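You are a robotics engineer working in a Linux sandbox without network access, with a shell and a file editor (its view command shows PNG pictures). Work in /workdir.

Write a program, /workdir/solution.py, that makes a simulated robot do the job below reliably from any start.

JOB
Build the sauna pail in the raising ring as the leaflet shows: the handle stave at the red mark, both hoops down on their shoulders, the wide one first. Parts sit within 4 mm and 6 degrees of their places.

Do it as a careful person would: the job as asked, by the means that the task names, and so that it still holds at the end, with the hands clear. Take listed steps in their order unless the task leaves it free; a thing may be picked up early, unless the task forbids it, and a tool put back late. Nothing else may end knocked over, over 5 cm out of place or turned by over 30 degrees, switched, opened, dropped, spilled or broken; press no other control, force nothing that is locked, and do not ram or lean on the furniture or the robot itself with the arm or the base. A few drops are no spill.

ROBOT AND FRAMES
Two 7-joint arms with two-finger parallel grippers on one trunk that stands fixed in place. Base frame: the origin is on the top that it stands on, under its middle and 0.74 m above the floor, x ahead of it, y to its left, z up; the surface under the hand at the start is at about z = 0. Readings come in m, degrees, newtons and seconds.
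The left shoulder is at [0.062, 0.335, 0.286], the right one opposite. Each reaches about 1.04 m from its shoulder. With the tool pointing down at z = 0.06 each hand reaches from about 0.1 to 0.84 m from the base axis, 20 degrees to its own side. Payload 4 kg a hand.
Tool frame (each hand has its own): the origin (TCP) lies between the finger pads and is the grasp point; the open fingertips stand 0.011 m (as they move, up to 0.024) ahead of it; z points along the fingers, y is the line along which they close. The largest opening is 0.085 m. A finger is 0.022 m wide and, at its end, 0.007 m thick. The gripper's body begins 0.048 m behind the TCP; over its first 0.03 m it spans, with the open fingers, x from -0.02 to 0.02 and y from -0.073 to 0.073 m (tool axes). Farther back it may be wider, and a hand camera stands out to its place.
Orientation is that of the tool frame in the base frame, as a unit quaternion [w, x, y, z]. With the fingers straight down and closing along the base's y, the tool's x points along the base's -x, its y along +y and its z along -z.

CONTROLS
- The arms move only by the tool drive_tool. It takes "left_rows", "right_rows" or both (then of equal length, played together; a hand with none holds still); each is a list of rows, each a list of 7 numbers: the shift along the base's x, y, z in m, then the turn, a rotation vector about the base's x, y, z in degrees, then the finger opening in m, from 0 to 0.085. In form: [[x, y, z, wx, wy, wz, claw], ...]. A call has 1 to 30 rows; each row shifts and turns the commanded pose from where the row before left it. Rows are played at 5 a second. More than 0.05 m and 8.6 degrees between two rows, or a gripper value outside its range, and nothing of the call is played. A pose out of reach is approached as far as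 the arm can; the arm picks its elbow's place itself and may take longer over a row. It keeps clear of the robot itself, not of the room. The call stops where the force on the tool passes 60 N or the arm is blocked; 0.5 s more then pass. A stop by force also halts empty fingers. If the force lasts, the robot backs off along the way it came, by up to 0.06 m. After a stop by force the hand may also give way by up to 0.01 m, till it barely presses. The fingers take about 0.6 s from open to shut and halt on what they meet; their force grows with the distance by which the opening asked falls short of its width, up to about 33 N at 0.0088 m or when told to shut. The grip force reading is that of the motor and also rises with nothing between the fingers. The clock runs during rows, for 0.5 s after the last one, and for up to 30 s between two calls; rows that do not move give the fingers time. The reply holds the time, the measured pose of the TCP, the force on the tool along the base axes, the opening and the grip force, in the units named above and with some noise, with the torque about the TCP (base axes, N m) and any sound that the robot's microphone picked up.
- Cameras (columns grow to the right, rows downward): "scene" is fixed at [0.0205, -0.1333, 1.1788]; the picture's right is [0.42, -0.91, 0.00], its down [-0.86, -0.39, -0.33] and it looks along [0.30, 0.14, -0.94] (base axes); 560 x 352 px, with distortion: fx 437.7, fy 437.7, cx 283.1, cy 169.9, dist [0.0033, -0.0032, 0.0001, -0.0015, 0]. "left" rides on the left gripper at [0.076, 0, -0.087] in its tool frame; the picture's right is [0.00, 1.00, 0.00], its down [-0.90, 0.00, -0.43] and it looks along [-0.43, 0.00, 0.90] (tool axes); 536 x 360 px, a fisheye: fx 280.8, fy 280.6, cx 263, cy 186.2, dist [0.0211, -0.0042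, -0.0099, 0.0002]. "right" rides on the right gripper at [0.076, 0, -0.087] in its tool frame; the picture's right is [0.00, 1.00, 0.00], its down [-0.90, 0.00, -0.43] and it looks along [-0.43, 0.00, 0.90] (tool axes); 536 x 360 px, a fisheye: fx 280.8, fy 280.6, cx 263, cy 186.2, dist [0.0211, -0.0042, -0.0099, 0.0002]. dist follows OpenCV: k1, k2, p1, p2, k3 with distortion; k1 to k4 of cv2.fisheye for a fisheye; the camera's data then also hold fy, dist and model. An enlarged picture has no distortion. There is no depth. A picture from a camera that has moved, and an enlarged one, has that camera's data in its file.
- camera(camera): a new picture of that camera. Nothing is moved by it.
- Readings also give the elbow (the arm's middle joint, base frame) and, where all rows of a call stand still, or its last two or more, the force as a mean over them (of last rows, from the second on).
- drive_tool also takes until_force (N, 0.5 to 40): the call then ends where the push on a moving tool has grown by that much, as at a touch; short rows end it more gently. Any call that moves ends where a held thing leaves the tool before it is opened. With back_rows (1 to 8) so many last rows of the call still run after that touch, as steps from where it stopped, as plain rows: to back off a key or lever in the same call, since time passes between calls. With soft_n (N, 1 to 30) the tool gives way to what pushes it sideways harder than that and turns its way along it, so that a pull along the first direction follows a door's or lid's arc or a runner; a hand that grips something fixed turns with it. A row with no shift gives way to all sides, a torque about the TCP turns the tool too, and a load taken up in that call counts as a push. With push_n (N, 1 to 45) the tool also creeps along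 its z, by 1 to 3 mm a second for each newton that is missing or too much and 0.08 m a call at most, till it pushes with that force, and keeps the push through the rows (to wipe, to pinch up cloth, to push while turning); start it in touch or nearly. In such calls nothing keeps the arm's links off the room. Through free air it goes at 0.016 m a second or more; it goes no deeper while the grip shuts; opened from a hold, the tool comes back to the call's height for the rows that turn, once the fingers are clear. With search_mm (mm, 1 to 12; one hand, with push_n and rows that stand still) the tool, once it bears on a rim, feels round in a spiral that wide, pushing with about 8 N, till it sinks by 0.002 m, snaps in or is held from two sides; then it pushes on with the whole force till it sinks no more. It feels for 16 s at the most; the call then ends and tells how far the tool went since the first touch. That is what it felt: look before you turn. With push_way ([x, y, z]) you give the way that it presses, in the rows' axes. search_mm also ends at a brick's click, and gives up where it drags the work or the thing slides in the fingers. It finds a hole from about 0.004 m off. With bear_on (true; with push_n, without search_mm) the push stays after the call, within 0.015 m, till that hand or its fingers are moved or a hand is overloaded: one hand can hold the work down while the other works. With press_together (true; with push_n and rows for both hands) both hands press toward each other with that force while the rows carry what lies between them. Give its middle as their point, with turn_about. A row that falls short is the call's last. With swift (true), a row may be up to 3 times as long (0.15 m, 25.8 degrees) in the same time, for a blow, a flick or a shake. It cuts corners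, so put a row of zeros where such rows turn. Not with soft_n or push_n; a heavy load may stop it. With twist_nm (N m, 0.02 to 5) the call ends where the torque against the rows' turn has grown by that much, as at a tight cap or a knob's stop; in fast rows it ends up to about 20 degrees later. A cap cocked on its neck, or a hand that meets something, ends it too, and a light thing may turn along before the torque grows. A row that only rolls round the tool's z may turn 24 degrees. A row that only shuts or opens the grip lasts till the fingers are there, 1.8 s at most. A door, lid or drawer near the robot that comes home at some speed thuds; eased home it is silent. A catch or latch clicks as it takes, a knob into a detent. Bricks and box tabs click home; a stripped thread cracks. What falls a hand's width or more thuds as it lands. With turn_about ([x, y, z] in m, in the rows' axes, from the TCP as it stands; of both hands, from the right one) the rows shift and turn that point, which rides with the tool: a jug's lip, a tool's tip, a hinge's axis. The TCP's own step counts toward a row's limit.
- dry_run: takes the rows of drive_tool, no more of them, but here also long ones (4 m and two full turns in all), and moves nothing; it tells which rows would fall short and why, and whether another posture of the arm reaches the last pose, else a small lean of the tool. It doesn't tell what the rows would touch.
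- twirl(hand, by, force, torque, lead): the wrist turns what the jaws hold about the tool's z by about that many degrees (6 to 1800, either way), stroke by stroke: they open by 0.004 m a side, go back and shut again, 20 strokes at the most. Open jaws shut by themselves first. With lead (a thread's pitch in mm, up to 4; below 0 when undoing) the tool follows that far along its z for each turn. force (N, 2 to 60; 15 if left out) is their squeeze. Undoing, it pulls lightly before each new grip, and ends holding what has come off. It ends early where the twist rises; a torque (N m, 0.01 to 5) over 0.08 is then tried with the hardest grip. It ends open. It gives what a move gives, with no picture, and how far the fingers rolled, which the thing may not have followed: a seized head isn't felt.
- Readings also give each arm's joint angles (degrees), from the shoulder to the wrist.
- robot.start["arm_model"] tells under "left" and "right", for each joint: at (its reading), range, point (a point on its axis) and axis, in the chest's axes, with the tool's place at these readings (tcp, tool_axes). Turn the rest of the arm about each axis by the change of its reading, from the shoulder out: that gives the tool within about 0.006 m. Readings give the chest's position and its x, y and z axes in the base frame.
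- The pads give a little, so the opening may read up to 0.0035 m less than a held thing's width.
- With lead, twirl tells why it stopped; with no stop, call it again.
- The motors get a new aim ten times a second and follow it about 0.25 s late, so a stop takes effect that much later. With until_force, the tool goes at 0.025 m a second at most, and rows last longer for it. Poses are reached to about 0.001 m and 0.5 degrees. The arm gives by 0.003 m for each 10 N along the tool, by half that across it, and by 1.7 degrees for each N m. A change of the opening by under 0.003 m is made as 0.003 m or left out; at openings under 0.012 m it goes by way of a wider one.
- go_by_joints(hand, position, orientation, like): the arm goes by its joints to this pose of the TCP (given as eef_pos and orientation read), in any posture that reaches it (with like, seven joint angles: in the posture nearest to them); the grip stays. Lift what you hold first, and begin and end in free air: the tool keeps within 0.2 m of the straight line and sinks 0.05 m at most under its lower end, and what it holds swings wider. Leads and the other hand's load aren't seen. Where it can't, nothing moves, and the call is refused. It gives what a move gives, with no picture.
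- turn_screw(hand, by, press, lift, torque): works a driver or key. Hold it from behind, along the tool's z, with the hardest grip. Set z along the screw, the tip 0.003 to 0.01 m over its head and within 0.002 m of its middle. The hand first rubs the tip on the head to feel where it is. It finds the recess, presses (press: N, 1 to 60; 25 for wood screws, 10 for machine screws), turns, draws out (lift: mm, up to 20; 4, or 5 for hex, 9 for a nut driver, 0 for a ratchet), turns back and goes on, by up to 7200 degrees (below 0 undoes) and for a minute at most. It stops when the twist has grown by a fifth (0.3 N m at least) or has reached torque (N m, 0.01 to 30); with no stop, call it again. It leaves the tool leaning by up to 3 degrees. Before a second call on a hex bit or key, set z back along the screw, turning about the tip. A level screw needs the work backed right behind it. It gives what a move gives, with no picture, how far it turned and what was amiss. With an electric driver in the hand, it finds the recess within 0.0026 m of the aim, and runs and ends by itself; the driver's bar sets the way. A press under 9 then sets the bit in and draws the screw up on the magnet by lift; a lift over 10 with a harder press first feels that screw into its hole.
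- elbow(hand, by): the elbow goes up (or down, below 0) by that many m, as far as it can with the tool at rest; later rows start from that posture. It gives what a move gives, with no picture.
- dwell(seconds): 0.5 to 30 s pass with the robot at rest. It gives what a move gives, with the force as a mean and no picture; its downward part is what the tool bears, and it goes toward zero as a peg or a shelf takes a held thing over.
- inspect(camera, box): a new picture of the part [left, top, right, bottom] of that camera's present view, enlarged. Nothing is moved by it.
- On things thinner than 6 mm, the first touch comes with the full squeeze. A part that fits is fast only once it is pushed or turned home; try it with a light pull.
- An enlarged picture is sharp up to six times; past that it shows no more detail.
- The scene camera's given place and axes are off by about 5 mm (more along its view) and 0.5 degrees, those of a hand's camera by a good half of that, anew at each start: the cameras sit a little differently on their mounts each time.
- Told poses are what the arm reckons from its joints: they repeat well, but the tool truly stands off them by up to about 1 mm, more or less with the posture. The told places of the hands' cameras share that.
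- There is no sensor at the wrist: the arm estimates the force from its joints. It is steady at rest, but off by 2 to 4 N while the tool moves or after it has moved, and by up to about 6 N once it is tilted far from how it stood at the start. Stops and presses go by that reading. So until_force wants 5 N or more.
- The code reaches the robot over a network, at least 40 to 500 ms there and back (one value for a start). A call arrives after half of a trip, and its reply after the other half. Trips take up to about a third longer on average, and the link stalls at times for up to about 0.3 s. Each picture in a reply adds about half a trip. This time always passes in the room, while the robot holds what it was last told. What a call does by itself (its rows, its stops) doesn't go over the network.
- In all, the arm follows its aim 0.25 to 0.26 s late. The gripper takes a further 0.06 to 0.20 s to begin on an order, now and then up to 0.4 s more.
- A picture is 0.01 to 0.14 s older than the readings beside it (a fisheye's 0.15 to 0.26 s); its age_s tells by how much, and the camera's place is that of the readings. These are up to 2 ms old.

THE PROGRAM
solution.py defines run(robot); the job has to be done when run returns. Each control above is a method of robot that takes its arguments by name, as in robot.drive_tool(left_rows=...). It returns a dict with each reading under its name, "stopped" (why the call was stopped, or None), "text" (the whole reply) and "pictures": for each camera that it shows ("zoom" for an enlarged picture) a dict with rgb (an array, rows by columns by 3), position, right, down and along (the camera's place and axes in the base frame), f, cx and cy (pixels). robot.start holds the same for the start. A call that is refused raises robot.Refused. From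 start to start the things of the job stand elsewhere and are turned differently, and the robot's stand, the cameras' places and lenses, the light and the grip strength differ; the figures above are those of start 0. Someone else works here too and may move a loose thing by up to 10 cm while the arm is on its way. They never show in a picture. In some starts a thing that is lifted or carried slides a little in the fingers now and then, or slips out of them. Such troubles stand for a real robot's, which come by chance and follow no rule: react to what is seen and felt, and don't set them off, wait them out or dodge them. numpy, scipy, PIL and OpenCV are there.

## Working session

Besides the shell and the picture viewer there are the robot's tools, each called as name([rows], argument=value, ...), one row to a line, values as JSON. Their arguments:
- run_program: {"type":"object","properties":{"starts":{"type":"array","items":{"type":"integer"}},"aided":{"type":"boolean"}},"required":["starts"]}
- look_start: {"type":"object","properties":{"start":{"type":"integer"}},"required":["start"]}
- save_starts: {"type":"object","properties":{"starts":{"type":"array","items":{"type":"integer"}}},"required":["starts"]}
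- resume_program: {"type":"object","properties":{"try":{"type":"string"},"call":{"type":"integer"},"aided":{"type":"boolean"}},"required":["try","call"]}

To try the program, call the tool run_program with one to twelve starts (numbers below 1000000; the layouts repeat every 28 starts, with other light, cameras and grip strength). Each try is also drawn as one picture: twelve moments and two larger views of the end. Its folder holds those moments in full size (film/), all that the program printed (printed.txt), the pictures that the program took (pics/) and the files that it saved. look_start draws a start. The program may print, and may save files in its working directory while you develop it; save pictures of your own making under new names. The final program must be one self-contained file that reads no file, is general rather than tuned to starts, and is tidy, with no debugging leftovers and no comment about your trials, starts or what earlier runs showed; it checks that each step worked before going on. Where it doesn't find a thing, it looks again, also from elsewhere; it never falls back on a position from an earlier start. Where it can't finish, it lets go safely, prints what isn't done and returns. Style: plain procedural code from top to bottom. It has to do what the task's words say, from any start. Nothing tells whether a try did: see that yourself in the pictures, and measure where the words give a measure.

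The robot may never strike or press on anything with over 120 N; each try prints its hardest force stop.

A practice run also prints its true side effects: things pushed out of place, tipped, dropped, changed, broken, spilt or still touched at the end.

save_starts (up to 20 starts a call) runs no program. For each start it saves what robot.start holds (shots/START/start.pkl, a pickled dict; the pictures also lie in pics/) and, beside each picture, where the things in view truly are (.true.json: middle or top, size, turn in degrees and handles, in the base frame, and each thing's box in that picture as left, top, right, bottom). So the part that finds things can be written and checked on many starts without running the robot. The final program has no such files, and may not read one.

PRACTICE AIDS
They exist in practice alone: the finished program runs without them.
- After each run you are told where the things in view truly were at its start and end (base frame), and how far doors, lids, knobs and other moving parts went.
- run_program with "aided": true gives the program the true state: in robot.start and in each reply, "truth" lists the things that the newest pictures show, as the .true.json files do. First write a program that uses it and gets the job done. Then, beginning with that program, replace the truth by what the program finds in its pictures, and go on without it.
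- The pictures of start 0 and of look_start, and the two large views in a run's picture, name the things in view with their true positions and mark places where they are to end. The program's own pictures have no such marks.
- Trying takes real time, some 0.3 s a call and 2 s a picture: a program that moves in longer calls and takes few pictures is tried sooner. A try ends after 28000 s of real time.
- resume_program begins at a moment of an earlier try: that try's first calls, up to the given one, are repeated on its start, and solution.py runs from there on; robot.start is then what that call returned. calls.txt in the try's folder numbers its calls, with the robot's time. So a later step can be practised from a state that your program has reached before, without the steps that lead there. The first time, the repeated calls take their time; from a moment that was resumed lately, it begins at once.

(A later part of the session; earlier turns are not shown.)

```bash
cd /workdir; cat src/80_hoops.py src/90_run.py
```

```text
# ---------------------------------------------------------------- putting the hoops on

def wall_holds(hoop):
    """Holds that pinch a hoop's wall from its upper side, and their costs."""
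    radius, _, half_height = hoop.shape.corners.max(0)
    angle, roll, flip = combinations(np.arange(0, 360, 15), [0, 20, -20, 45, -45], [90, -90])
    bare = 0.007 + 0.007 * np.sin(np.radians(np.abs(roll)))
    holds = (turn("z", angle) @ shift(radius - 0.0013, 0, bare - half_height) @ turn("x", 180 + roll)
             @ turn("z", flip) @ shift(z=-finger_reach(0.002)))
    down = (hoop.pose @ holds)[:, 2, 2]
    return holds[down < -0.3], (2.5 * (1 + down) + np.abs(roll) / 10)[down < -0.3]


def take_hoop(hoop):
    """Measures a hoop from close by and lifts it by its wall; returns the hand that holds it."""
    hand = HANDS[int(hoop.pose[1, 3] < 0)]
    park(OTHER[hand])
    hiders = not_staves() + boxes_of(S.loose)
    pics = close_views(hand, placed(hoop.pose, hoop.shape.balls[:, :3]), hoop.pose[:3, 2], hiders)
    hoop.pose, share = fit(pics, hoop.shape, [hoop.pose], hiders)
    if share < 0.3:
        raise Setback("a hoop is not where it was seen")
    holds, costs = wall_holds(hoop)
    for hand in (hand, OTHER[hand]):
        plan = plan_take(hoop, hand, holds, np.full(len(holds), PINCH_OPENING), costs, 0.002)
        if plan:
            take(hoop, plan, pics)
            check_grip(hand, watch(hand, hoop.grip[None]), hoop.grip[None])
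            return hand
    raise Setback("a hoop cannot be taken as it lies")


def way_over(hoop, angles):
    """Tool poses (n, 6, 4, 4) that put the hoop on, with the hand at these angles from the red mark.

    The hoop passes well outside of the handle, comes down tilted, hooks its far side behind the
    staves, and then sinks its near side till the fingers stand just over the staves' tops."""
    radius, _, half_height = hoop.shape.corners.max(0)
    tips = placed(inverse(hoop.grip), [(x, 0, finger_reach(0.002)) for x in (-0.011, 0.011)])
    bare = tips[:, 2].min() + half_height
    if bare < 0.002:
        raise Setback("the fingers cover too much of the hoop to put it on")
    pinched_at = np.degrees(np.arctan2(tips[:, 1].mean(), tips[:, 0].mean()))
    hold = shift(-radius, 0, half_height) @ turn("z", -pinched_at) @ inverse(hoop.grip)
    near_side = shift(radius + np.array([-0.002, -0.002, -0.002, -0.003, 0.0012, 0.0012]), 0,
                      PAIL_TOP + np.array([0.15, 0.045, 0.025, 0.005, 0.002, 0.0005 - bare]))
    berth = shift([0.013, 0.013, 0, 0, 0, 0])
    return S.ring @ berth @ turn("z", angles)[:, None] @ near_side @ turn("y", [-6, -6, -6, -6, -6, -3]) @ hold


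def bring_over(hand):
    """Brings the held hoop over the pail, measures there how it is held, and returns its way down."""
    hoop, angles = S.held[hand], np.arange(0.0, 360.0, 15.0)
    handle = boxes_of([stave for stave in S.seated if stave.slot == 0])
    for _ in range(3):
        tools = way_over(hoop, angles)
        gaps = tool_gaps(tools[:, -1], np.full(len(tools), PINCH_OPENING), handle + S.leaflet)
        park(OTHER[hand])
        best = choose(hand, tools, 100 * np.maximum(0, 0.04 - gaps), hand_balls(PINCH_OPENING), clutter(),
                      standing_arm(OTHER[hand]), 0.1)
        if best is None:
            break
        travel(hand, best[1][0])
        check_grip(hand, watch(hand, hoop.grip[None]), hoop.grip[None])
        tools = way_over(hoop, angles[best[:1],])[0]
        if apart(S.tool[hand], tools[0])[1] < 10:
            return tools
    raise Setback("the hoop cannot go on as it is held")


def slip_over(hand):
    """Lowers the held hoop over the handle and the staves' tops, and lets it slide down them."""
    for _ in range(3):
        tools = bring_over(hand)
        for goal in tools:
            if drive(hand, goal, 0.005, until_force=7):
                break
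        if S.width[hand] < EMPTY or S.tool[hand][2, 3] < tools[-1, 2, 3] + 0.003:
            let_go(hand, 0.016)
            rise(hand)
            return
        feel_to(hand, shift(z=tools[0, 2, 3] - S.tool[hand][2, 3]) @ S.tool[hand])
    raise Setback("the hoop does not go over the staves")


def rim(hoop, poses, side):
    """Points along the hoop's lower (-1) or upper (1) rim."""
    radius, _, half_height = hoop.shape.corners.max(0)
    return placed(poses, circle(radius, side * half_height, 36))


def find_on_pail(hoop, shoulder):
    """How the hoop hangs on the pail, where it shows as a copper-red band on the pale staves; or None."""
    radius, _, half_height = hoop.shape.corners.max(0)
    lift, tilt, side = combinations(np.arange(-0.0015, 0.09, 0.0015), [0, 1, 2, 4, 7, 10, 13, 16, 20],
                                    np.arange(0, 360, 20))
    poses = S.ring @ turn("z", side) @ shift(z=shoulder + half_height + lift) @ turn("y", tilt)
    heights = rim(hoop, poses, -1)[..., 2]
    poses = poses[(heights.min(1) > shoulder - 0.002) & (heights.max(1) < PAIL_TOP + 0.006)]
    scores = 0.0
    for pic in pail_views(55):
        red = np.log((pic.rgb[..., 0] + 0.02) / (pic.rgb[..., 1] + 0.02))
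        red = np.clip((red - np.median(red)) / 0.3, 0, 1)
        points = placed(poses, circle(radius, 0, 36))
        front = (unit(points - poses[:, None, :3, 3]) * unit(pic.eye[:3, 3] - points)).sum(-1) > 0.25
        shown = front & in_view(pic, points)
        for z, weight in ((-half_height - 0.002, -1), (0.002 - half_height, 1),
                          (half_height - 0.001, 1), (half_height + 0.004, -1)):
            colours = sample(red, project(pic, placed(poses, circle(radius, z, 36))))
            scores = scores + weight * (colours * shown).sum(1) / (4 * shown.sum(1) + 4)
    return poses[scores.argmax()] if scores.max() > 0.4 else None


def press_hoop(hoop):
    """Presses the highest side of a hoop that has stuck on the staves down with shut fingers."""
    top = rim(hoop, hoop.pose, 1)
    point, tilt = (k.astype(int) for k in combinations(np.argsort(-top[:, 2])[:7], [12, 20, 30]))
    outward = np.degrees(np.arctan2(*(top[point] - S.ring[:3, 3]).T[1::-1]))
    touch = (shift(*top[point].T) @ turn("z", outward) @ turn("y", tilt) @ turn("x", 180)
             @ shift(0.0095, 0, -finger_reach(0)))
    sequences = shift(z=[0.15, 0.01]) @ touch[:, None]
    gaps = box_gap(moved_balls(sequences[:, 1], hand_balls(0)[hand_balls(0)[:, 3] > 0.01]), clutter(hoop))
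    costs = tilt / 20 + 300 * (top[:, 2].max() - top[point, 2]) + 1000 * np.maximum(0, 0.004 - gaps)
    plans = [(choose(hand, sequences, costs, hand_balls(0), clutter(), parked_arm(OTHER[hand]), 0.1), hand)
             for hand in HANDS]
    best, hand = min(plans, key=lambda plan: plan[0][2] if plan[0] else np.inf)
    if best is None:
        raise Setback("no hand gets to the hoop to press it down")
    park(OTHER[hand])
    travel(hand, best[1][0])
    set_fingers(hand, 0.0)
    feel_to(hand, sequences[best[0], 1])
    down = unit([np.cos(np.radians(outward[best[0]])), np.sin(np.radians(outward[best[0]])), -20])
    drive(hand, shift(*0.03 * down) @ S.tool[hand], 0.003, until_force=12)
    feel_to(hand, sequences[best[0], 0], 25)


def add_hoop():
    """Puts the next hoop on, and helps it down if it hangs on the staves' tops or sticks below them."""
    hoop, shoulder = S.hoops[S.hoops_on], GROOVE_FLOOR + SHOULDERS[S.hoops_on]
    hanging = find_on_pail(hoop, shoulder) if S.stalls or hoop.pose is None else None
    if hanging is None:
        if hoop.pose is None:
            raise Setback("the next hoop is neither on the table nor on the pail")
        if S.hoops_on == 0:
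            check_pail()
        if next_slot() is not None:
            raise Setback("a stave does not stand in its place")
        slip_over(take_hoop(hoop))
        hanging = find_on_pail(hoop, shoulder)
    for _ in range(4):
        if hanging is None:
            raise Setback("the hoop has not stayed on the pail")
        hoop.pose, highest = hanging, rim(hoop, hanging, -1)[:, 2].max()
        if highest < shoulder + 0.003:
            S.hoops_on += 1
            return
        if highest > PAIL_TOP - 0.004:
            slip_over(take_hoop(hoop))
        else:
            press_hoop(hoop)
        hanging = find_on_pail(hoop, shoulder)
    raise Setback("a hoop does not go down onto its shoulder")


# ---------------------------------------------------------------- the job

def begin(robot):
    S.robot, S.random = robot, np.random.default_rng(0)
    S.arms = {hand: arm_model(hand) for hand in HANDS}
    S.zeros = {hand: np.zeros(7) for hand in HANDS}
    S.mount_error = {hand: np.eye(4) for hand in HANDS}
    S.claw, S.held = dict.fromkeys(HANDS, OPEN), dict.fromkeys(HANDS)
    S.tool, S.joints, S.width, S.mount, S.parked, S.racks = {}, {}, {}, {}, {}, {}
    note(robot.start)
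    for hand in HANDS:
        tool = pose(np.transpose(robot.start["arm_model"][hand]["tool_axes"]), robot.start[hand + "_eef_pos"])
        S.mount[hand] = inverse(tool) @ camera_pose(robot.start["pictures"][hand])
    S.plain, S.handle = stave_shape(False), stave_shape(True)
    S.hoops = [SimpleNamespace(shape=hoop_shape(*size), pose=None) for size in ((0.0772, 0.022), (0.0721, 0.014))]
    S.loose, S.seated, S.leaflet, S.ring_pics, S.missed = [], [], [], [], []
    S.begun = S.hoops_on = S.surveys = S.stalls = 0
    S.stock_taken = False


def free_hands():
    """Gets both hands up and empty, laying down what they hold."""
    for hand in HANDS:
        if S.held[hand] is not None:
            set_fingers(hand, 0.0)
        if S.width[hand] < EMPTY:
            S.held[hand] = None
        if S.held[hand] is None and S.width[hand] < 0.02:
            set_fingers(hand, PINCH_OPENING)
        rise(hand)
    for hand in HANDS:
        if S.held[hand] is not None:
            put_down(hand)


def take_stock():
    """Frees the hands and finds out how everything stands."""
    free_hands()
    if not S.ring_pics:
        find_ring()
    S.loose = check_pail() if next_slot() is not None else []
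    survey()
    S.stock_taken = True


def work():
    """Does the next thing: a hoop that has fallen against the staves is cleared off before they are mended."""
    if not S.stock_taken:
        take_stock()
    fallen = [hoop for hoop in S.hoops if hoop.pose is not None and apart(hoop.pose, S.ring)[0] < 0.18]
    if next_slot() is None:
        add_hoop()
    elif fallen:
        put_down(take_hoop(fallen[0]))
        S.stock_taken = False
    else:
        add_stave()


def succeeds(step, *arguments):
    """Runs a step; returns whether it went without a setback."""
    try:
        step(*arguments)
    except (Setback, S.robot.Refused, np.linalg.LinAlgError) as setback:
        print("Setback:", setback)
        return False
    return True


def build():
    """Works on until the pail is built, or until too many rounds in a row have brought it no further."""
    for _ in range(ROUNDS):
        if S.hoops_on == 2 or S.stalls == PATIENCE:
            break
        done = len(S.seated) + S.hoops_on
        if not succeeds(work):
            S.stock_taken = False
        S.stalls = 0 if len(S.seated) + S.hoops_on > done else S.stalls + 1


def withdraw():
    """Lets go of whatever is still held, low over the table, and takes the arms out of the way."""
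    succeeds(free_hands)
    for hand in HANDS:
        if S.held[hand] is not None:
            drive(hand, shift(z=-S.tool[hand][2, 3]) @ S.tool[hand], 0.005, until_force=7)
            set_fingers(hand, OPEN)
            S.held[hand] = None
            rise(hand)
    for hand in HANDS:
        succeeds(park, hand)


def run(robot):
    begin(robot)
    build()
    withdraw()
    missing = [f"{STAVES - len(S.seated)} of the staves"] * (len(S.seated) < STAVES)
    missing += ["the wide hoop", "the narrow hoop"][S.hoops_on:]
    print("Not in place: " + ", ".join(missing) if missing else "The pail is built.")
```

```bash
cd /workdir; cat tools/dev.py; echo ------; cat tools/traces_plain.py; echo -----; cat tools/faults.py; echo -----; cat tools/sub.py; cat tools/f.sh; cat tools/ev.sh
```

```text
# ================================================================ development wrapper
import pickle, os, traceback, copy
D = SimpleNamespace(calls=[], n=0, depth=0, out=None, truth={}, offline=False, start=None)
RESUME = None
np.set_printoptions(precision=4, suppress=True, linewidth=200)

def log(*a):
    line = "[%4d %6.1f] " % (D.n, getattr(S, "reply", {}).get("clock", 0)) + "  " * D.depth + " ".join(str(x) for x in a)
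    D.out.write(line + "\n"); D.out.flush()

def slim(reply):
    r = dict(reply)
    if r.get("pictures"):
        r["pictures"] = {k: {a: b for a, b in v.items() if a != "rgb"} for k, v in r["pictures"].items()}
    return r

class Spy:
    def __init__(self, robot, start):
        self.robot, self.start, self.Refused = robot, start, robot.Refused
    def __getattr__(self, name):
        def call(**kw):
            if S.reply["clock"] > CLOCK: log("CLOCK CAP"); raise Enough()
            try:
                reply = getattr(self.robot, name)(**kw)
            except self.Refused as e:
                D.n += 1; D.calls.append((name, kw, str(e))); log("REFUSED", name, e); raise
            D.n += 1
            D.calls.append((name, kw, slim(reply)))
            if reply.get("truth"): D.truth = reply["truth"]
            if name == "drive_tool":
                for h in HANDS:
                    if h + "_rows" in kw:
                        s = np.array(kw[h + "_rows"])
                        log("drive", h[0], (s[:, :3].sum(0) * 1000).round(1), s[:, 3:6].sum(0).round(1), "claw", s[-1, 6], {k: v for k, v in kw.items() if "rows" not in k or k == "back_rows"} or "",
                            "F", reply[h + "_contact_force"], "w", reply[h + "_grip_width"], reply["stopped"] or "")
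            elif reply.get("stopped"): log(name, "STOPPED", reply["stopped"])
            text = reply.get("text", "")
            for word in ("thud", "click", "crack", "sound", "heard"):
                if word in text: log("SOUND", [l for l in text.split("\n") if word in l]); break
            return reply
        return call

def true_off(T, shape):
    if not D.truth: return ""
    c = placed(T, [0, 0, 0.036 if shape is S.handle else 0])
    t = min(D.truth, key=lambda t: np.linalg.norm(t["centre"] - c))
    return "truth %s %s tilt %s (mine %.0f)" % (t["name"], ((t["centre"] - c) * 1000).round(0), t.get("tilt"), np.degrees(np.arccos(T[2, 2])))

def brief(x):
    if isinstance(x, SimpleNamespace):
        if hasattr(x, "rgb"): return "pic"
        if hasattr(x, "shape") and getattr(x, "pose", None) is not None:
            return "<%s %s z%.2f>" % ("handle" if x.shape is S.handle else "stave" if x.shape is S.plain else "part", x.pose[:3, 3].round(3), x.pose[2, 2])
        if hasattr(x, "hold"): return "<plan %s open %.3f cost %.1f %s>" % (x.hand, x.opening, x.cost, "direct" if getattr(x, "direct", 0) else "")
        return "ns"
    if isinstance(x, (list, tuple)): return "[" + ",".join(brief(y) for y in x[:4]) + "]"
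    if isinstance(x, np.ndarray): return "array" if x.size > 7 else str(x)
    if isinstance(x, (float, np.floating)): return "%.4f" % x
    return str(x)[:40]

def traced(name, after=None, quiet=False):
    inner = globals().get(name)
    if inner is None: return
    def outer(*a, **k):
        if not quiet: log(name, *map(brief, a))
        D.depth += 1; t0 = time.process_time()
        try:
            r = inner(*a, **k)
        except Setback as e:
            if not getattr(e, "told", 0): e.told = 1; log("!!SETBACK in", name, e)
            raise
        finally:
            D.depth -= 1
        if after: log(name, "->", after(r, *a), "(%.1fs)" % (time.process_time() - t0))
        return r
    globals()[name] = outer

def checkpoint():
    if not D.offline:
        state = {k: v for k, v in vars(S).items() if k not in ("robot", "ring_pics")}
        pickle.dump((state, D.start), open("ck_%d.pkl" % D.n, "wb")); pickle.dump(D.calls, open("calls.pkl", "wb"))
    log("CHECKPOINT seated", len(S.seated), "hoops", S.hoops_on)

def world(*a):
    return "\n" + "\n".join("      %s %.2f %s" % (brief(p), getattr(p, "share", 0), true_off(p.pose, p.shape)) for p in S.loose + S.hoops[S.hoops_on:] + list(S.racks.values()) if p.pose is not None)

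exec(open("/workdir/tools/traces.py").read()) if os.path.exists("/workdir/tools/traces.py") else print("no traces")
_run = run

def run(robot):
    D.out = open(os.devnull if D.offline else "log.txt", "w") if D.out is None else D.out
    D.truth = robot.start.get("truth")
    try:
        if RESUME:
            state, D.start = pickle.load(open(RESUME, "rb")); vars(S).update(state)
            D.n = int(RESUME.split("_")[-1][:-4]); S.robot = Spy(robot, D.start); D.calls.append(("resume", RESUME, slim(robot.start)))
            note(robot.start); resumed()
        else:
            D.start = slim(robot.start); D.start["pictures"] = {k: dict(v, rgb=np.zeros(v["rgb"].shape[:2] + (0,))) for k, v in robot.start["pictures"].items()}
            D.calls.append(("start", None, D.start)); _run(Spy(robot, robot.start))
    except Enough:
        pass
    except Exception:
        log(traceback.format_exc()); print(traceback.format_exc()[-600:])
        if D.offline: raise
    finally:
        if not D.offline: pickle.dump(D.calls, open("calls.pkl", "wb"))
    print("seated", len(S.seated), "hoops", S.hoops_on, "setbacks", S.stalls, "clock", S.reply["clock"], "calls", D.n)
------
LIMIT = 12
CLOCK = 4500
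class Enough(BaseException): pass
for _n in "take drag take_hoop slip_over hand_over seat put_down free_hands find_ring press_hoop check_pail".split(): traced(_n)
traced("survey", world)
traced("calibrate", lambda r, *a: "%.2f mm %s" % (r * 1000, S.ring[:2, 3]))
traced("study", lambda r, hand, s: brief(s) + " %.2f " % s.share + true_off(s.pose, s.shape))
traced("next_stave", lambda r: brief(r), True)
traced("plan_handover", lambda r, *a: r is not None, True)
traced("fit", lambda r, pics, shape, *a: "%.2f %s" % (r[1], true_off(r[0], shape)), True) if 0 else None
traced("check_grip", lambda r, hand, *a: "%.1f mm %.1f deg " % (r[0] * 1000, r[1]) + true_off(S.tool[hand] @ S.held[hand].grip, S.held[hand].shape))
traced("stands", lambda r, s, *a: "%s %s" % (r, true_off(s.pose, s.shape)), True)
traced("find_askew", lambda r, s, *a: "%s %.2f %s" % (r, s.share, true_off(s.pose, s.shape)))
traced("snap", lambda r, hand, *a: hand, True)
_add_stave = add_stave
def add_stave():
    checkpoint()
    if len(S.seated) >= LIMIT: raise Enough()
    _add_stave()
def resumed():
    S.missed = getattr(S, "missed", []); S.ring_pics = [0]; S.stock_taken = True; S.stalls = 0; upgrade(); build(); withdraw()
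def upgrade():
    S.begun = getattr(S, "begun", len(S.seated))
    for shape, handle in ((S.plain, False), (S.handle, True)): vars(shape).update(vars(stave_shape(handle)))
_add_hoop = add_hoop
def add_hoop():
    checkpoint(); _add_hoop()
traced("find_on_pail", lambda r, hoop, *a: ("None " if r is None else "z %.4f tilt %.0f " % (r[2, 3], np.degrees(np.arccos(r[2, 2])))) + str([(t["name"], t["centre"], t.get("tilt")) for t in D.truth or [] if "hoop" in t["name"]]))
-----
def _plan_faults():
    if not hasattr(D, "faults"):
        seed = int(abs(sum(D.start["left_eef_pos"]) + sum(D.start["right_eef_pos"])) * 1e4 + D.start["pictures"]["left"]["f"] * 100)
        r = np.random.default_rng(seed); D.rng = r
        D.faults = {"stave": (int(r.integers(3, 11)), ["hover", "inside", "inside", "low"][r.integers(4)]),
                    "hoop": (int(r.integers(2)), ["hover", "near", "low"][r.integers(3)])}
        log("FAULTS", D.faults)
    return D.faults
def _drop(hand, goals):
    back = S.tool[hand].copy()
    for g in goals: drive(hand, g, 0.005, until_force=10)
    log("FAULT DROP"); set_fingers(hand, 0.02); drive(hand, shift(z=0.03) @ S.tool[hand]); set_fingers(hand, 0.0)
    drive(hand, shift(z=max(0, back[2, 3] - S.tool[hand][2, 3])) @ S.tool[hand])
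    raise Setback("injected drop")
_present = present
def present(hand):
    _present(hand)
    f = _plan_faults().get("stave")
    if f and f[0] == next_slot():
        del D.faults["stave"]; stave = S.held[hand]
        c = (S.tool[hand] @ stave.grip)[:2, 3]; d = S.ring[:2, 3] + D.rng.normal(0, 0.02, 2) - c
        _drop(hand, {"hover": [], "inside": [shift(*d) @ S.tool[hand]], "low": [shift(z=-0.06) @ S.tool[hand]]}[f[1]])
_bring_over = bring_over
def bring_over(hand):
    tools = _bring_over(hand)
    f = _plan_faults().get("hoop")
    if f and f[0] == S.hoops_on:
        del D.faults["hoop"]
        d = unit(S.tool[hand][:2, 3] - S.ring[:2, 3]) * D.rng.uniform(0.02, 0.09)
        _drop(hand, {"hover": [], "near": [shift(*d) @ S.tool[hand]], "low": [tools[1]]}[f[1]])
    return tools
-----
import re
def sub(f,a,b):
    f='/workdir/src/'+f if '/' not in f else f
    s=open(f).read(); assert s.count(a)>=1,(f,a); open(f,'w').write(s.replace(a,b))
def redef(f,name,new):
    """replace top-level function `name` (or append if absent); new='' deletes"""
    f='/workdir/src/'+f; s=open(f).read()
    m=re.search(r'^def %s\(.*?(?=^def |^# ---|^[A-Z_]+ = |\Z)'%name,s,re.S|re.M)
    new=new.strip('\n')+'\n\n\n' if new else ''
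    s=s[:m.start()]+new+s[m.end():] if m else s.rstrip('\n')+'\n\n\n'+new
    open(f,'w').write(s)
f () 
{ 
    awk -v a=$2 -v b=$3 '/^\[/{n=substr($0,2,4)+0} n>=a&&n<=b' runs/$1/log.txt | grep -v "snap ->" | cut -c1-${4:-165}
}
#!/bin/bash
# ev.sh run from to : high level events
awk -v a=${2:-0} -v b=${3:-99999} '/^\[/{n=substr($0,2,4)+0} n>=a&&n<=b' /workdir/runs/$1/log.txt | grep -E "^\[" | grep -E "take <|SETBACK|put_down|drag|plan_handover|left the tool|SOUND|\] seat |press_hoop|study ->" | grep -v "SETBACK.*left the tool" | sed -E 's/\[pic,pic\]//; s/stopped.*left the tool.*/LEFT TOOL/; s/ +/ /g' | cut -c1-${4:-130}
```

```bash
cd /workdir; cat tmp/t_hoop.py; echo ------; cat tmp/t_id4.py; echo -----; cat tmp/t_pd.py; echo ----; cat tmp/pv.py; echo ----; cat tools/offline.py; ls; ls tries 2>/dev/null | tail -30
```

```text
exec(open('tools/offline.py').read())
def runpics(r):
    C=pickle.load(open(f'runs/{r}/calls.pkl','rb')); files=sorted(glob.glob(f'runs/{r}/pics/*_zoom.png'),key=lambda f:int(f.split('/')[-1].split('_')[0]))
    old=int(r[:3])<10; n=0; out=[]; k=0; last=C[0][2]
    for name,kw,rep in C[1:]:
        if isinstance(rep,str): n+=not old; continue
        n+=1
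        if name=='inspect': out.append((n,kw['camera'],rep,files[k],last)); k+=1
        else: last=rep
    return out
def state(r,n):
    cks=sorted(int(f.split('_')[-1][:-4]) for f in glob.glob(f'runs/{r}/ck_*.pkl'))
    st,start=pickle.load(open(f'runs/{r}/ck_{max(c for c in cks if c<=n)}.pkl','rb')); S.missed=[]; vars(S).update(st); S.stalls=getattr(S,"stalls",0); S.begun=st.get("begun",len(S.seated)); S.robot=SimpleNamespace(start=start)
    for shape, handle in ((S.plain, False), (S.handle, True)): vars(shape).update(vars(stave_shape(handle)))
def dev(p):
    n,hand,rep,f,last=p; note(last); raw=dict(rep['pictures']['zoom'],rgb=cv2.imread(f)[...,::-1])
    balls=[mast_balls()]
    for side in HANDS: balls+=[part[0] for part in whole_arm(side,S.joints[side][None],hand_balls(S.width[side]))]
    return develop(hand,raw,S.joints[hand]-S.zeros[hand],np.vstack(balls))
if __name__=='__main__' and sys.argv[0].endswith('t_hoop.py'):
  log=print
  for r in ('009_start0','009_start9'):
    P=runpics(r); state(r,P[-1][0]); pics=[dev(p) for p in P[-2:]]
    for use in (pics[:1],):
      pail_views=lambda t:use*2
      for k in (0,1):
        t0=time.time()
        try: T=find_on_pail(S.hoops[k],GROOVE_FLOOR+SHOULDERS[k]); print(r,k,T[2,3],np.degrees(np.arccos(T[2,2])),rim(S.hoops[k],T,-1)[:,2].max(),time.time()-t0)
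        except Setback as e: print(e)
    P=[p for p in P if p[0]>0]; pics=[dev(p) for p in P[-9:-7]]
------
exec(open('tmp/t_hoop.py').read())
ims=[]
for r,n,p in (('014_start88',209,[0.217,-0.023,0.019]),('014_start92',525,[0.215,0.183,0.038]),('014_start96',431,[0.461,0.282,0.035])):
    P=runpics(r); state(r,n-1)
    stave=min(S.loose,key=lambda s:np.linalg.norm(s.pose[:3,3]-p))
    pics=[dev(q) for q in [q for q in P if q[0]<=n][-2:]]
    hiders=not_staves()+boxes_of([o for o in S.loose if o is not stave])
    tr=[t for t in [q for q in P if q[0]<=n][-1][2]['truth'] if 'stave' in t['name']]; t=min(tr,key=lambda t:np.linalg.norm(np.array(t['centre'])-p))
    print(r,t, [ (pic.eye[:3,3].round(2)) for pic in pics])
    G=lying_guesses(pics, stave.pose[:2, 3] - 0.04, stave.pose[:2, 3] + 0.04)
    for g in G[:4]:
        s=identify(pics,g,hiders,0.001); print(' guess',g[:3,3],g[:3,2],'->',s.pose[:3,3],s.pose[:3,2],s.pose[2,0].round(1),'%.2f'%s.share,[round(align([pic],s.shape,s.pose,(0.002,0.0015,0.001),hiders)[1],2) for pic in pics],[round(align([pic],s.shape,s.pose,(0.002,0.0015,0.001),[])[1],2) for pic in pics])
    s=identify(pics,G[0],hiders,0.001)
    ims+=[crop(overlay(pic,[(s.shape,s.pose)],2,hiders),pic,s.pose[:3,3],250,2) for pic in pics]
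grid(ims,3)
-----
exec(open('tmp/t_hoop.py').read())
r='015_start114'; state(r,354); C=pickle.load(open(f'runs/{r}/calls.pkl','rb'))
print([(s.shape is S.handle,s.pose[:3,3],round(s.share,2)) for s in S.loose]); h=min(S.loose,key=lambda s:apart(s.pose,S.ring@shift(0.07,0,0.07))[0])
note(C[365][2]); h.pose=shift(-0.001,0,0)@h.pose; h.grip=inverse(S.tool['left'])@h.pose; S.held['left']=h; S.loose=[s for s in S.loose if s is not h]; note(C[367][2])
print(S.joints,S.tool['left'],h.grip)
def travel(hand,goal):
    print('goal',goal,tool_poses(hand,goal[None])[0])
    balls=carried_balls(hand); line=np.linspace(S.joints[hand],goal,12)
    print(arm_gap(hand,line,balls,obstacles(),standing_arm(OTHER[hand]),-0.01)); print(tool_poses(hand,line)[:,:3,3].T)
    t0=time.time()
    try: print(joint_path(hand,goal,False))
    except NoWay as e: print(e,time.time()-t0)
    sys.exit()
put_down('left')
----
exec(open('tmp/t_hoop.py').read())
import re
# pv.py COLS run:n ... : the two pictures before call n
ims=[]
for spec in sys.argv[2:]:
    r,n=spec.split(':')
    for p in [q for q in runpics(r) if q[0]<=int(n)][-2:]:
        im=cv2.imread(p[3])[...,::-1].copy(); im=cv2.resize(im,(400,400*im.shape[0]//im.shape[1])); cv2.putText(im,'%s %d %s'%(r[-3:],p[0],p[1][0]),(5,20),0,0.6,(0,255,255),2); ims.append(im)
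grid(ims,int(sys.argv[1]))
----
import pickle,glob,sys,os
os.chdir('/workdir')
for f in sorted(glob.glob('src/*.py')): exec(compile(open(f).read(),f,'exec'))
np.set_printoptions(precision=4,suppress=True,linewidth=170)
def load(st):
    D=pickle.load(open(f'data/{st}.pkl','rb'))
    S.robot=SimpleNamespace(start=D['start']); S.mount_error={h:np.eye(4) for h in HANDS}; S.random=np.random.default_rng(0)
    S.zeros={h:np.zeros(7) for h in HANDS}; S.tool={};S.joints={};S.width={};S.force={}
    S.arms={h:arm_model(h) for h in HANDS}; note(D['start'])
    c=f'data/{st}.cal'; dv=lambda l:develop(l['hand'],l['raw'],l['joints'][l['hand']],l['balls'])
    if os.path.exists(c): S.ring,S.mount_error,S.zeros=pickle.load(open(c,'rb'))
    else:
        pics=[dv(l) for l in D['log'] if l['tag'] in('ring','survey')]; t0=time.time()
        S.ring=spot_ring(pics[0]); print('cal',st,round(calibrate(pics)*1000,2),S.ring[:2,3],heading(S.ring).round(2),round(time.time()-t0,1)); pickle.dump((S.ring,S.mount_error,S.zeros),open(c,'wb'))
    P={}
    for l in D['log']: P.setdefault(l['tag'],[]).append(dv(l))
    return P,D['truth']
def show(pic,mask=True):
    im=np.clip(pic.rgb*170,0,255).astype(np.uint8)
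    if mask: im[pic.robot<9]=(im[pic.robot<9]*[0.6,0.6,1]+[0,0,0]).astype(np.uint8)
    return np.ascontiguousarray(im)
def grid(ims,cols,out='tmp/a.png',scale=1):
    h=max(i.shape[0] for i in ims);w=max(i.shape[1] for i in ims)
    ims=[np.pad(i if i.ndim==3 else np.dstack([i]*3),((0,h-i.shape[0]),(0,w-i.shape[1]),(0,0))) for i in ims]
    while len(ims)%cols: ims.append(ims[0]*0)
    M=np.vstack([np.hstack(ims[i:i+cols]) for i in range(0,len(ims),cols)])
    if scale!=1: M=cv2.resize(M,None,fx=scale,fy=scale,interpolation=cv2.INTER_AREA)
    cv2.imwrite(out,M[...,::-1])
STARTS=[0,1,2,4,5,7,9,10,12,13]
def overlay(pic,items,scale=1,hiders=()):
    im=show(pic,False)
    if scale!=1: im=cv2.resize(im,None,fx=scale,fy=scale,interpolation=cv2.INTER_CUBIC)
    for shape,T in items:
        e,o=shown_edges(pic,shape,T,hiders)
        for uv,oo in zip((project(pic,placed(T,e[:,0]))+0.5)*scale-0.5,o):
            cv2.circle(im,tuple(np.round(uv).astype(int)),1 if scale>1 else 0,(0,0,255) if oo else (255,0,0),-1)
    return im
def crop(im,pic,point,half,scale=1):
    c=(project(pic,np.asarray(point))*scale).astype(int); im=np.pad(im,((half,half),(half,half),(0,0)))
    c=np.clip(c,0,im.shape[0]-2*half)
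    return im[c[1]:c[1]+2*half,c[0]:c[0]+2*half]
def log(*a): pass
data
devlib.py
pics
runs
shots
solution.py
src
start0
tmp
tools
```

```bash
cd /workdir; cat tmp/t_id3.py; echo; ls runs | tr '\n' ' '; df -h . | tail -1; . tools/f.sh; f 015_start120 0 75 200 | grep -v drive
```

```text
exec(open('tmp/t_hoop.py').read())
for r,n,p in (('014_start88',209,[0.217,-0.023,0.019]),('014_start92',525,[0.215,0.183,0.038]),('014_start96',431,[0.461,0.282,0.035]),('014_start97',495,None)):
    P=runpics(r); state(r,n-1)
    if p is None:
        print([s.pose[:3,3] for s in S.loose]); os.system('grep -A3 "^.* 489 .*next_stave" runs/014_start97/log.txt'); continue
    stave=min(S.loose,key=lambda s:np.linalg.norm(s.pose[:3,3]-p))
    pics=[dev(q) for q in [q for q in P if q[0]<=n][-2:]]
    hiders=not_staves()+boxes_of([o for o in S.loose if o is not stave])
    tr=[t for t in [q for q in P if q[0]<=n][-1][2]['truth'] if 'stave' in t['name']]; t=min(tr,key=lambda t:np.linalg.norm(np.array(t['centre'])-p))
    t0=time.time(); s=measure(pics,stave,hiders); c=placed(s.pose,[0,0,0.036*(s.shape is S.handle)])
    print(r,n,stave.pose[:3,3],stave.share,'new %.2f'%s.share,((t['centre']-c)*1000).round(0),'tilt %.1f'%np.degrees(np.arccos(s.pose[2,2])),time.time()-t0)

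002_start1 003_start0 004_start0 005_start0 006_start0 007_start1 007_start10 007_start12 007_start13 007_start2 007_start4 007_start5 007_start7 007_start9 008_start0 008_start9 009_start0 009_start2 009_start5 009_start9 010_start28 010_start29 010_start30 010_start31 010_start32 010_start33 010_start34 010_start35 010_start36 010_start38 010_start40 010_start41 011_start29 011_start30 011_start31 011_start33 011_start35 011_start36 011_start37 011_start39 011_start41 011_start56 011_start60 011_start66 012_start41 013_start60 014_start85 014_start86 014_start87 014_start88 014_start89 014_start90 014_start91 014_start92 014_start93 014_start94 014_start96 014_start97 015_start112 015_start113 015_start114 015_start115 015_start116 015_start117 015_start118 015_start119 015_start120 015_start122 015_start124 015_start125 /dev/vda        252G  8.1G   74G  10% /
[   0    0.0] free_hands
[   0    0.0] find_ring
[  21   76.0]   calibrate [pic,pic,pic,pic]
[  21   76.0]   calibrate -> 0.27 mm [ 0.27   -0.0098] (1.1s)
[  21   76.0] check_pail
[  21   76.0] survey
[  34  118.3]   calibrate [pic,pic,pic,pic]
[  34  118.3]   calibrate -> 0.31 mm [ 0.2698 -0.01  ] (1.9s)
[  34  118.3] survey -> 
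      <handle [0.203 0.414 0.007] z-0.02> 0.55 truth handle stave [ 0. -1. -2.] tilt 95 (mine 91)
      <stave [ 0.203 -0.269  0.017] z0.07> 0.77 truth pail stave [ 0. -0.  0.] tilt 82 (mine 86)
      <stave [ 0.192 -0.147  0.007] z-0.01> 0.75 truth pail stave [ 0.  0. -1.] tilt 87 (mine 91)
      <stave [ 0.187 -0.382  0.007] z-0.02> 0.72 truth pail stave [-0.  0. -0.] tilt 95 (mine 91)
      <stave [ 0.19  -0.263  0.007] z-0.02> 0.70 truth pail stave [ 1.  1. -0.] tilt 95 (mine 91)
      <stave [ 0.428 -0.465  0.007] z-0.02> 0.66 truth pail stave [-0.  1. -0.] tilt 95 (mine 91)
      <stave [0.191 0.246 0.007] z-0.01> 0.61 truth pail stave [-0. -1. -0.] tilt 95 (mine 91)
      <stave [0.285 0.346 0.064] z1.00> 0.59 truth pail stave [-0. -0.  2.] tilt 0 (mine 3)
      <stave [0.285 0.301 0.064] z1.00> 0.58 truth pail stave [-0. -1.  2.] tilt 0 (mine 3)
      <stave [0.202 0.185 0.007] z-0.02> 0.55 truth pail stave [-0.  0. -0.] tilt 95 (mine 91)
      <stave [0.285 0.208 0.064] z1.00> 0.52 truth pail stave [0. 0. 2.] tilt 0 (mine 3)
      <part [0.449 0.329 0.013] z1.00> 0.00 truth wide hoop [-1. -0. -2.] tilt 0 (mine 1)
      <part [ 0.404 -0.259  0.007] z1.00> 0.00 truth narrow hoop [ 0.  0. -0.] tilt 0 (mine 0)
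      <part [0.277 0.281 0.   ] z1.00> 0.24 truth pail stave [ 8. 19. 66.] tilt 0 (mine 0)
      <part [ 0.285 -0.301 -0.   ] z1.00> 0.46 truth pail stave [-82.  32.  17.] tilt 82 (mine 0) (54.7s)
[  34  118.3] CHECKPOINT seated 0 hoops 0
[  34  118.3] next_stave -> [<stave [0.285 0.346 0.064] z1.00>,<plan left open 0.026 cost 2.1 direct>] (1.3s)
[  34  118.3] study left <stave [0.285 0.346 0.064] z1.00>
[  40  173.2] study -> <stave [0.285 0.346 0.064] z1.00> 0.67 truth pail stave [0. 0. 2.] tilt 0 (mine 3) (6.7s)
[  40  173.2] take <stave [0.285 0.346 0.064] z1.00> <plan left open 0.026 cost 1.8 direct> [pic,pic]
[  47  199.6] put_down left
[  53  221.9] free_hands
[  53  221.9] check_pail
[  53  221.9] survey
[  66  264.6] survey -> 
      <handle [0.203 0.415 0.007] z-0.01> 0.62 truth handle stave [ 0. -1. -2.] tilt 95 (mine 91)
      <handle [0.202 0.185 0.008] z-0.02> 0.59 truth pail stave [-21. -29.   0.] tilt 95 (mine 91)
      <handle [ 0.19  -0.263  0.008] z-0.02> 0.59 truth pail stave [-21. -17.  10.] tilt 82 (mine 91)
      <stave [0.39  0.039 0.006] z-0.01> 0.79 truth pail stave [-0.  0. -0.] tilt 87 (mine 91)
      <stave [ 0.203 -0.269  0.017] z0.08> 0.76 truth pail stave [-0.  0. -0.] tilt 82 (mine 86)
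      <stave [ 0.192 -0.147  0.007] z-0.01> 0.69 truth pail stave [ 0.  0. -1.] tilt 87 (mine 91)
      <stave [ 0.187 -0.382  0.007] z-0.02> 0.67 truth pail stave [-0.  0. -0.] tilt 95 (mine 91)
      <stave [0.285 0.301 0.064] z1.00> 0.64 truth pail stave [-0. -1.  2.] tilt 0 (mine 3)
      <stave [ 0.429 -0.465  0.007] z-0.02> 0.62 truth pail stave [-1.  1. -0.] tilt 95 (mine 91)
      <stave [0.285 0.208 0.063] z1.00> 0.61 truth pail stave [ 0. -0.  3.] tilt 0 (mine 3)
      <stave [0.189 0.247 0.007] z-0.00> 0.57 truth pail stave [ 2. -2. -0.] tilt 95 (mine 90)
      <part [0.448 0.328 0.012] z1.00> 0.00 truth wide hoop [-0.  1. -1.] tilt 0 (mine 1)
      <part [ 0.404 -0.259  0.008] z1.00> 0.00 truth narrow hoop [-0.  0. -1.] tilt 0 (mine 1)
      <part [ 0.285  0.281 -0.   ] z1.00> 0.32 truth pail stave [ 0. 19. 66.] tilt 0 (mine 0)
      <part [ 0.285 -0.301 -0.   ] z1.00> 0.46 truth pail stave [-82.  32.  17.] tilt 82 (mine 0) (42.0s)
[  66  264.6] CHECKPOINT seated 0 hoops 0
[  66  264.6] next_stave -> [<handle [0.203 0.415 0.007] z-0.01>,<plan right open 0.051 cost 6.2 >] (2.9s)
[  66  264.6] study right <handle [0.203 0.415 0.007] z-0.01>
[  72  312.9] study -> <handle [0.202 0.413 0.007] z-0.02> 0.80 truth handle stave [ 1. -0. -2.] tilt 95 (mine 91) (5.6s)
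[  72  312.9] CHECKPOINT seated 0 hoops 0
[  72  312.9] next_stave -> [<stave [0.285 0.301 0.064] z1.00>,<plan left open 0.026 cost 2.2 direct>] (1.1s)
[  72  312.9] study left <stave [0.285 0.301 0.064] z1.00>
```

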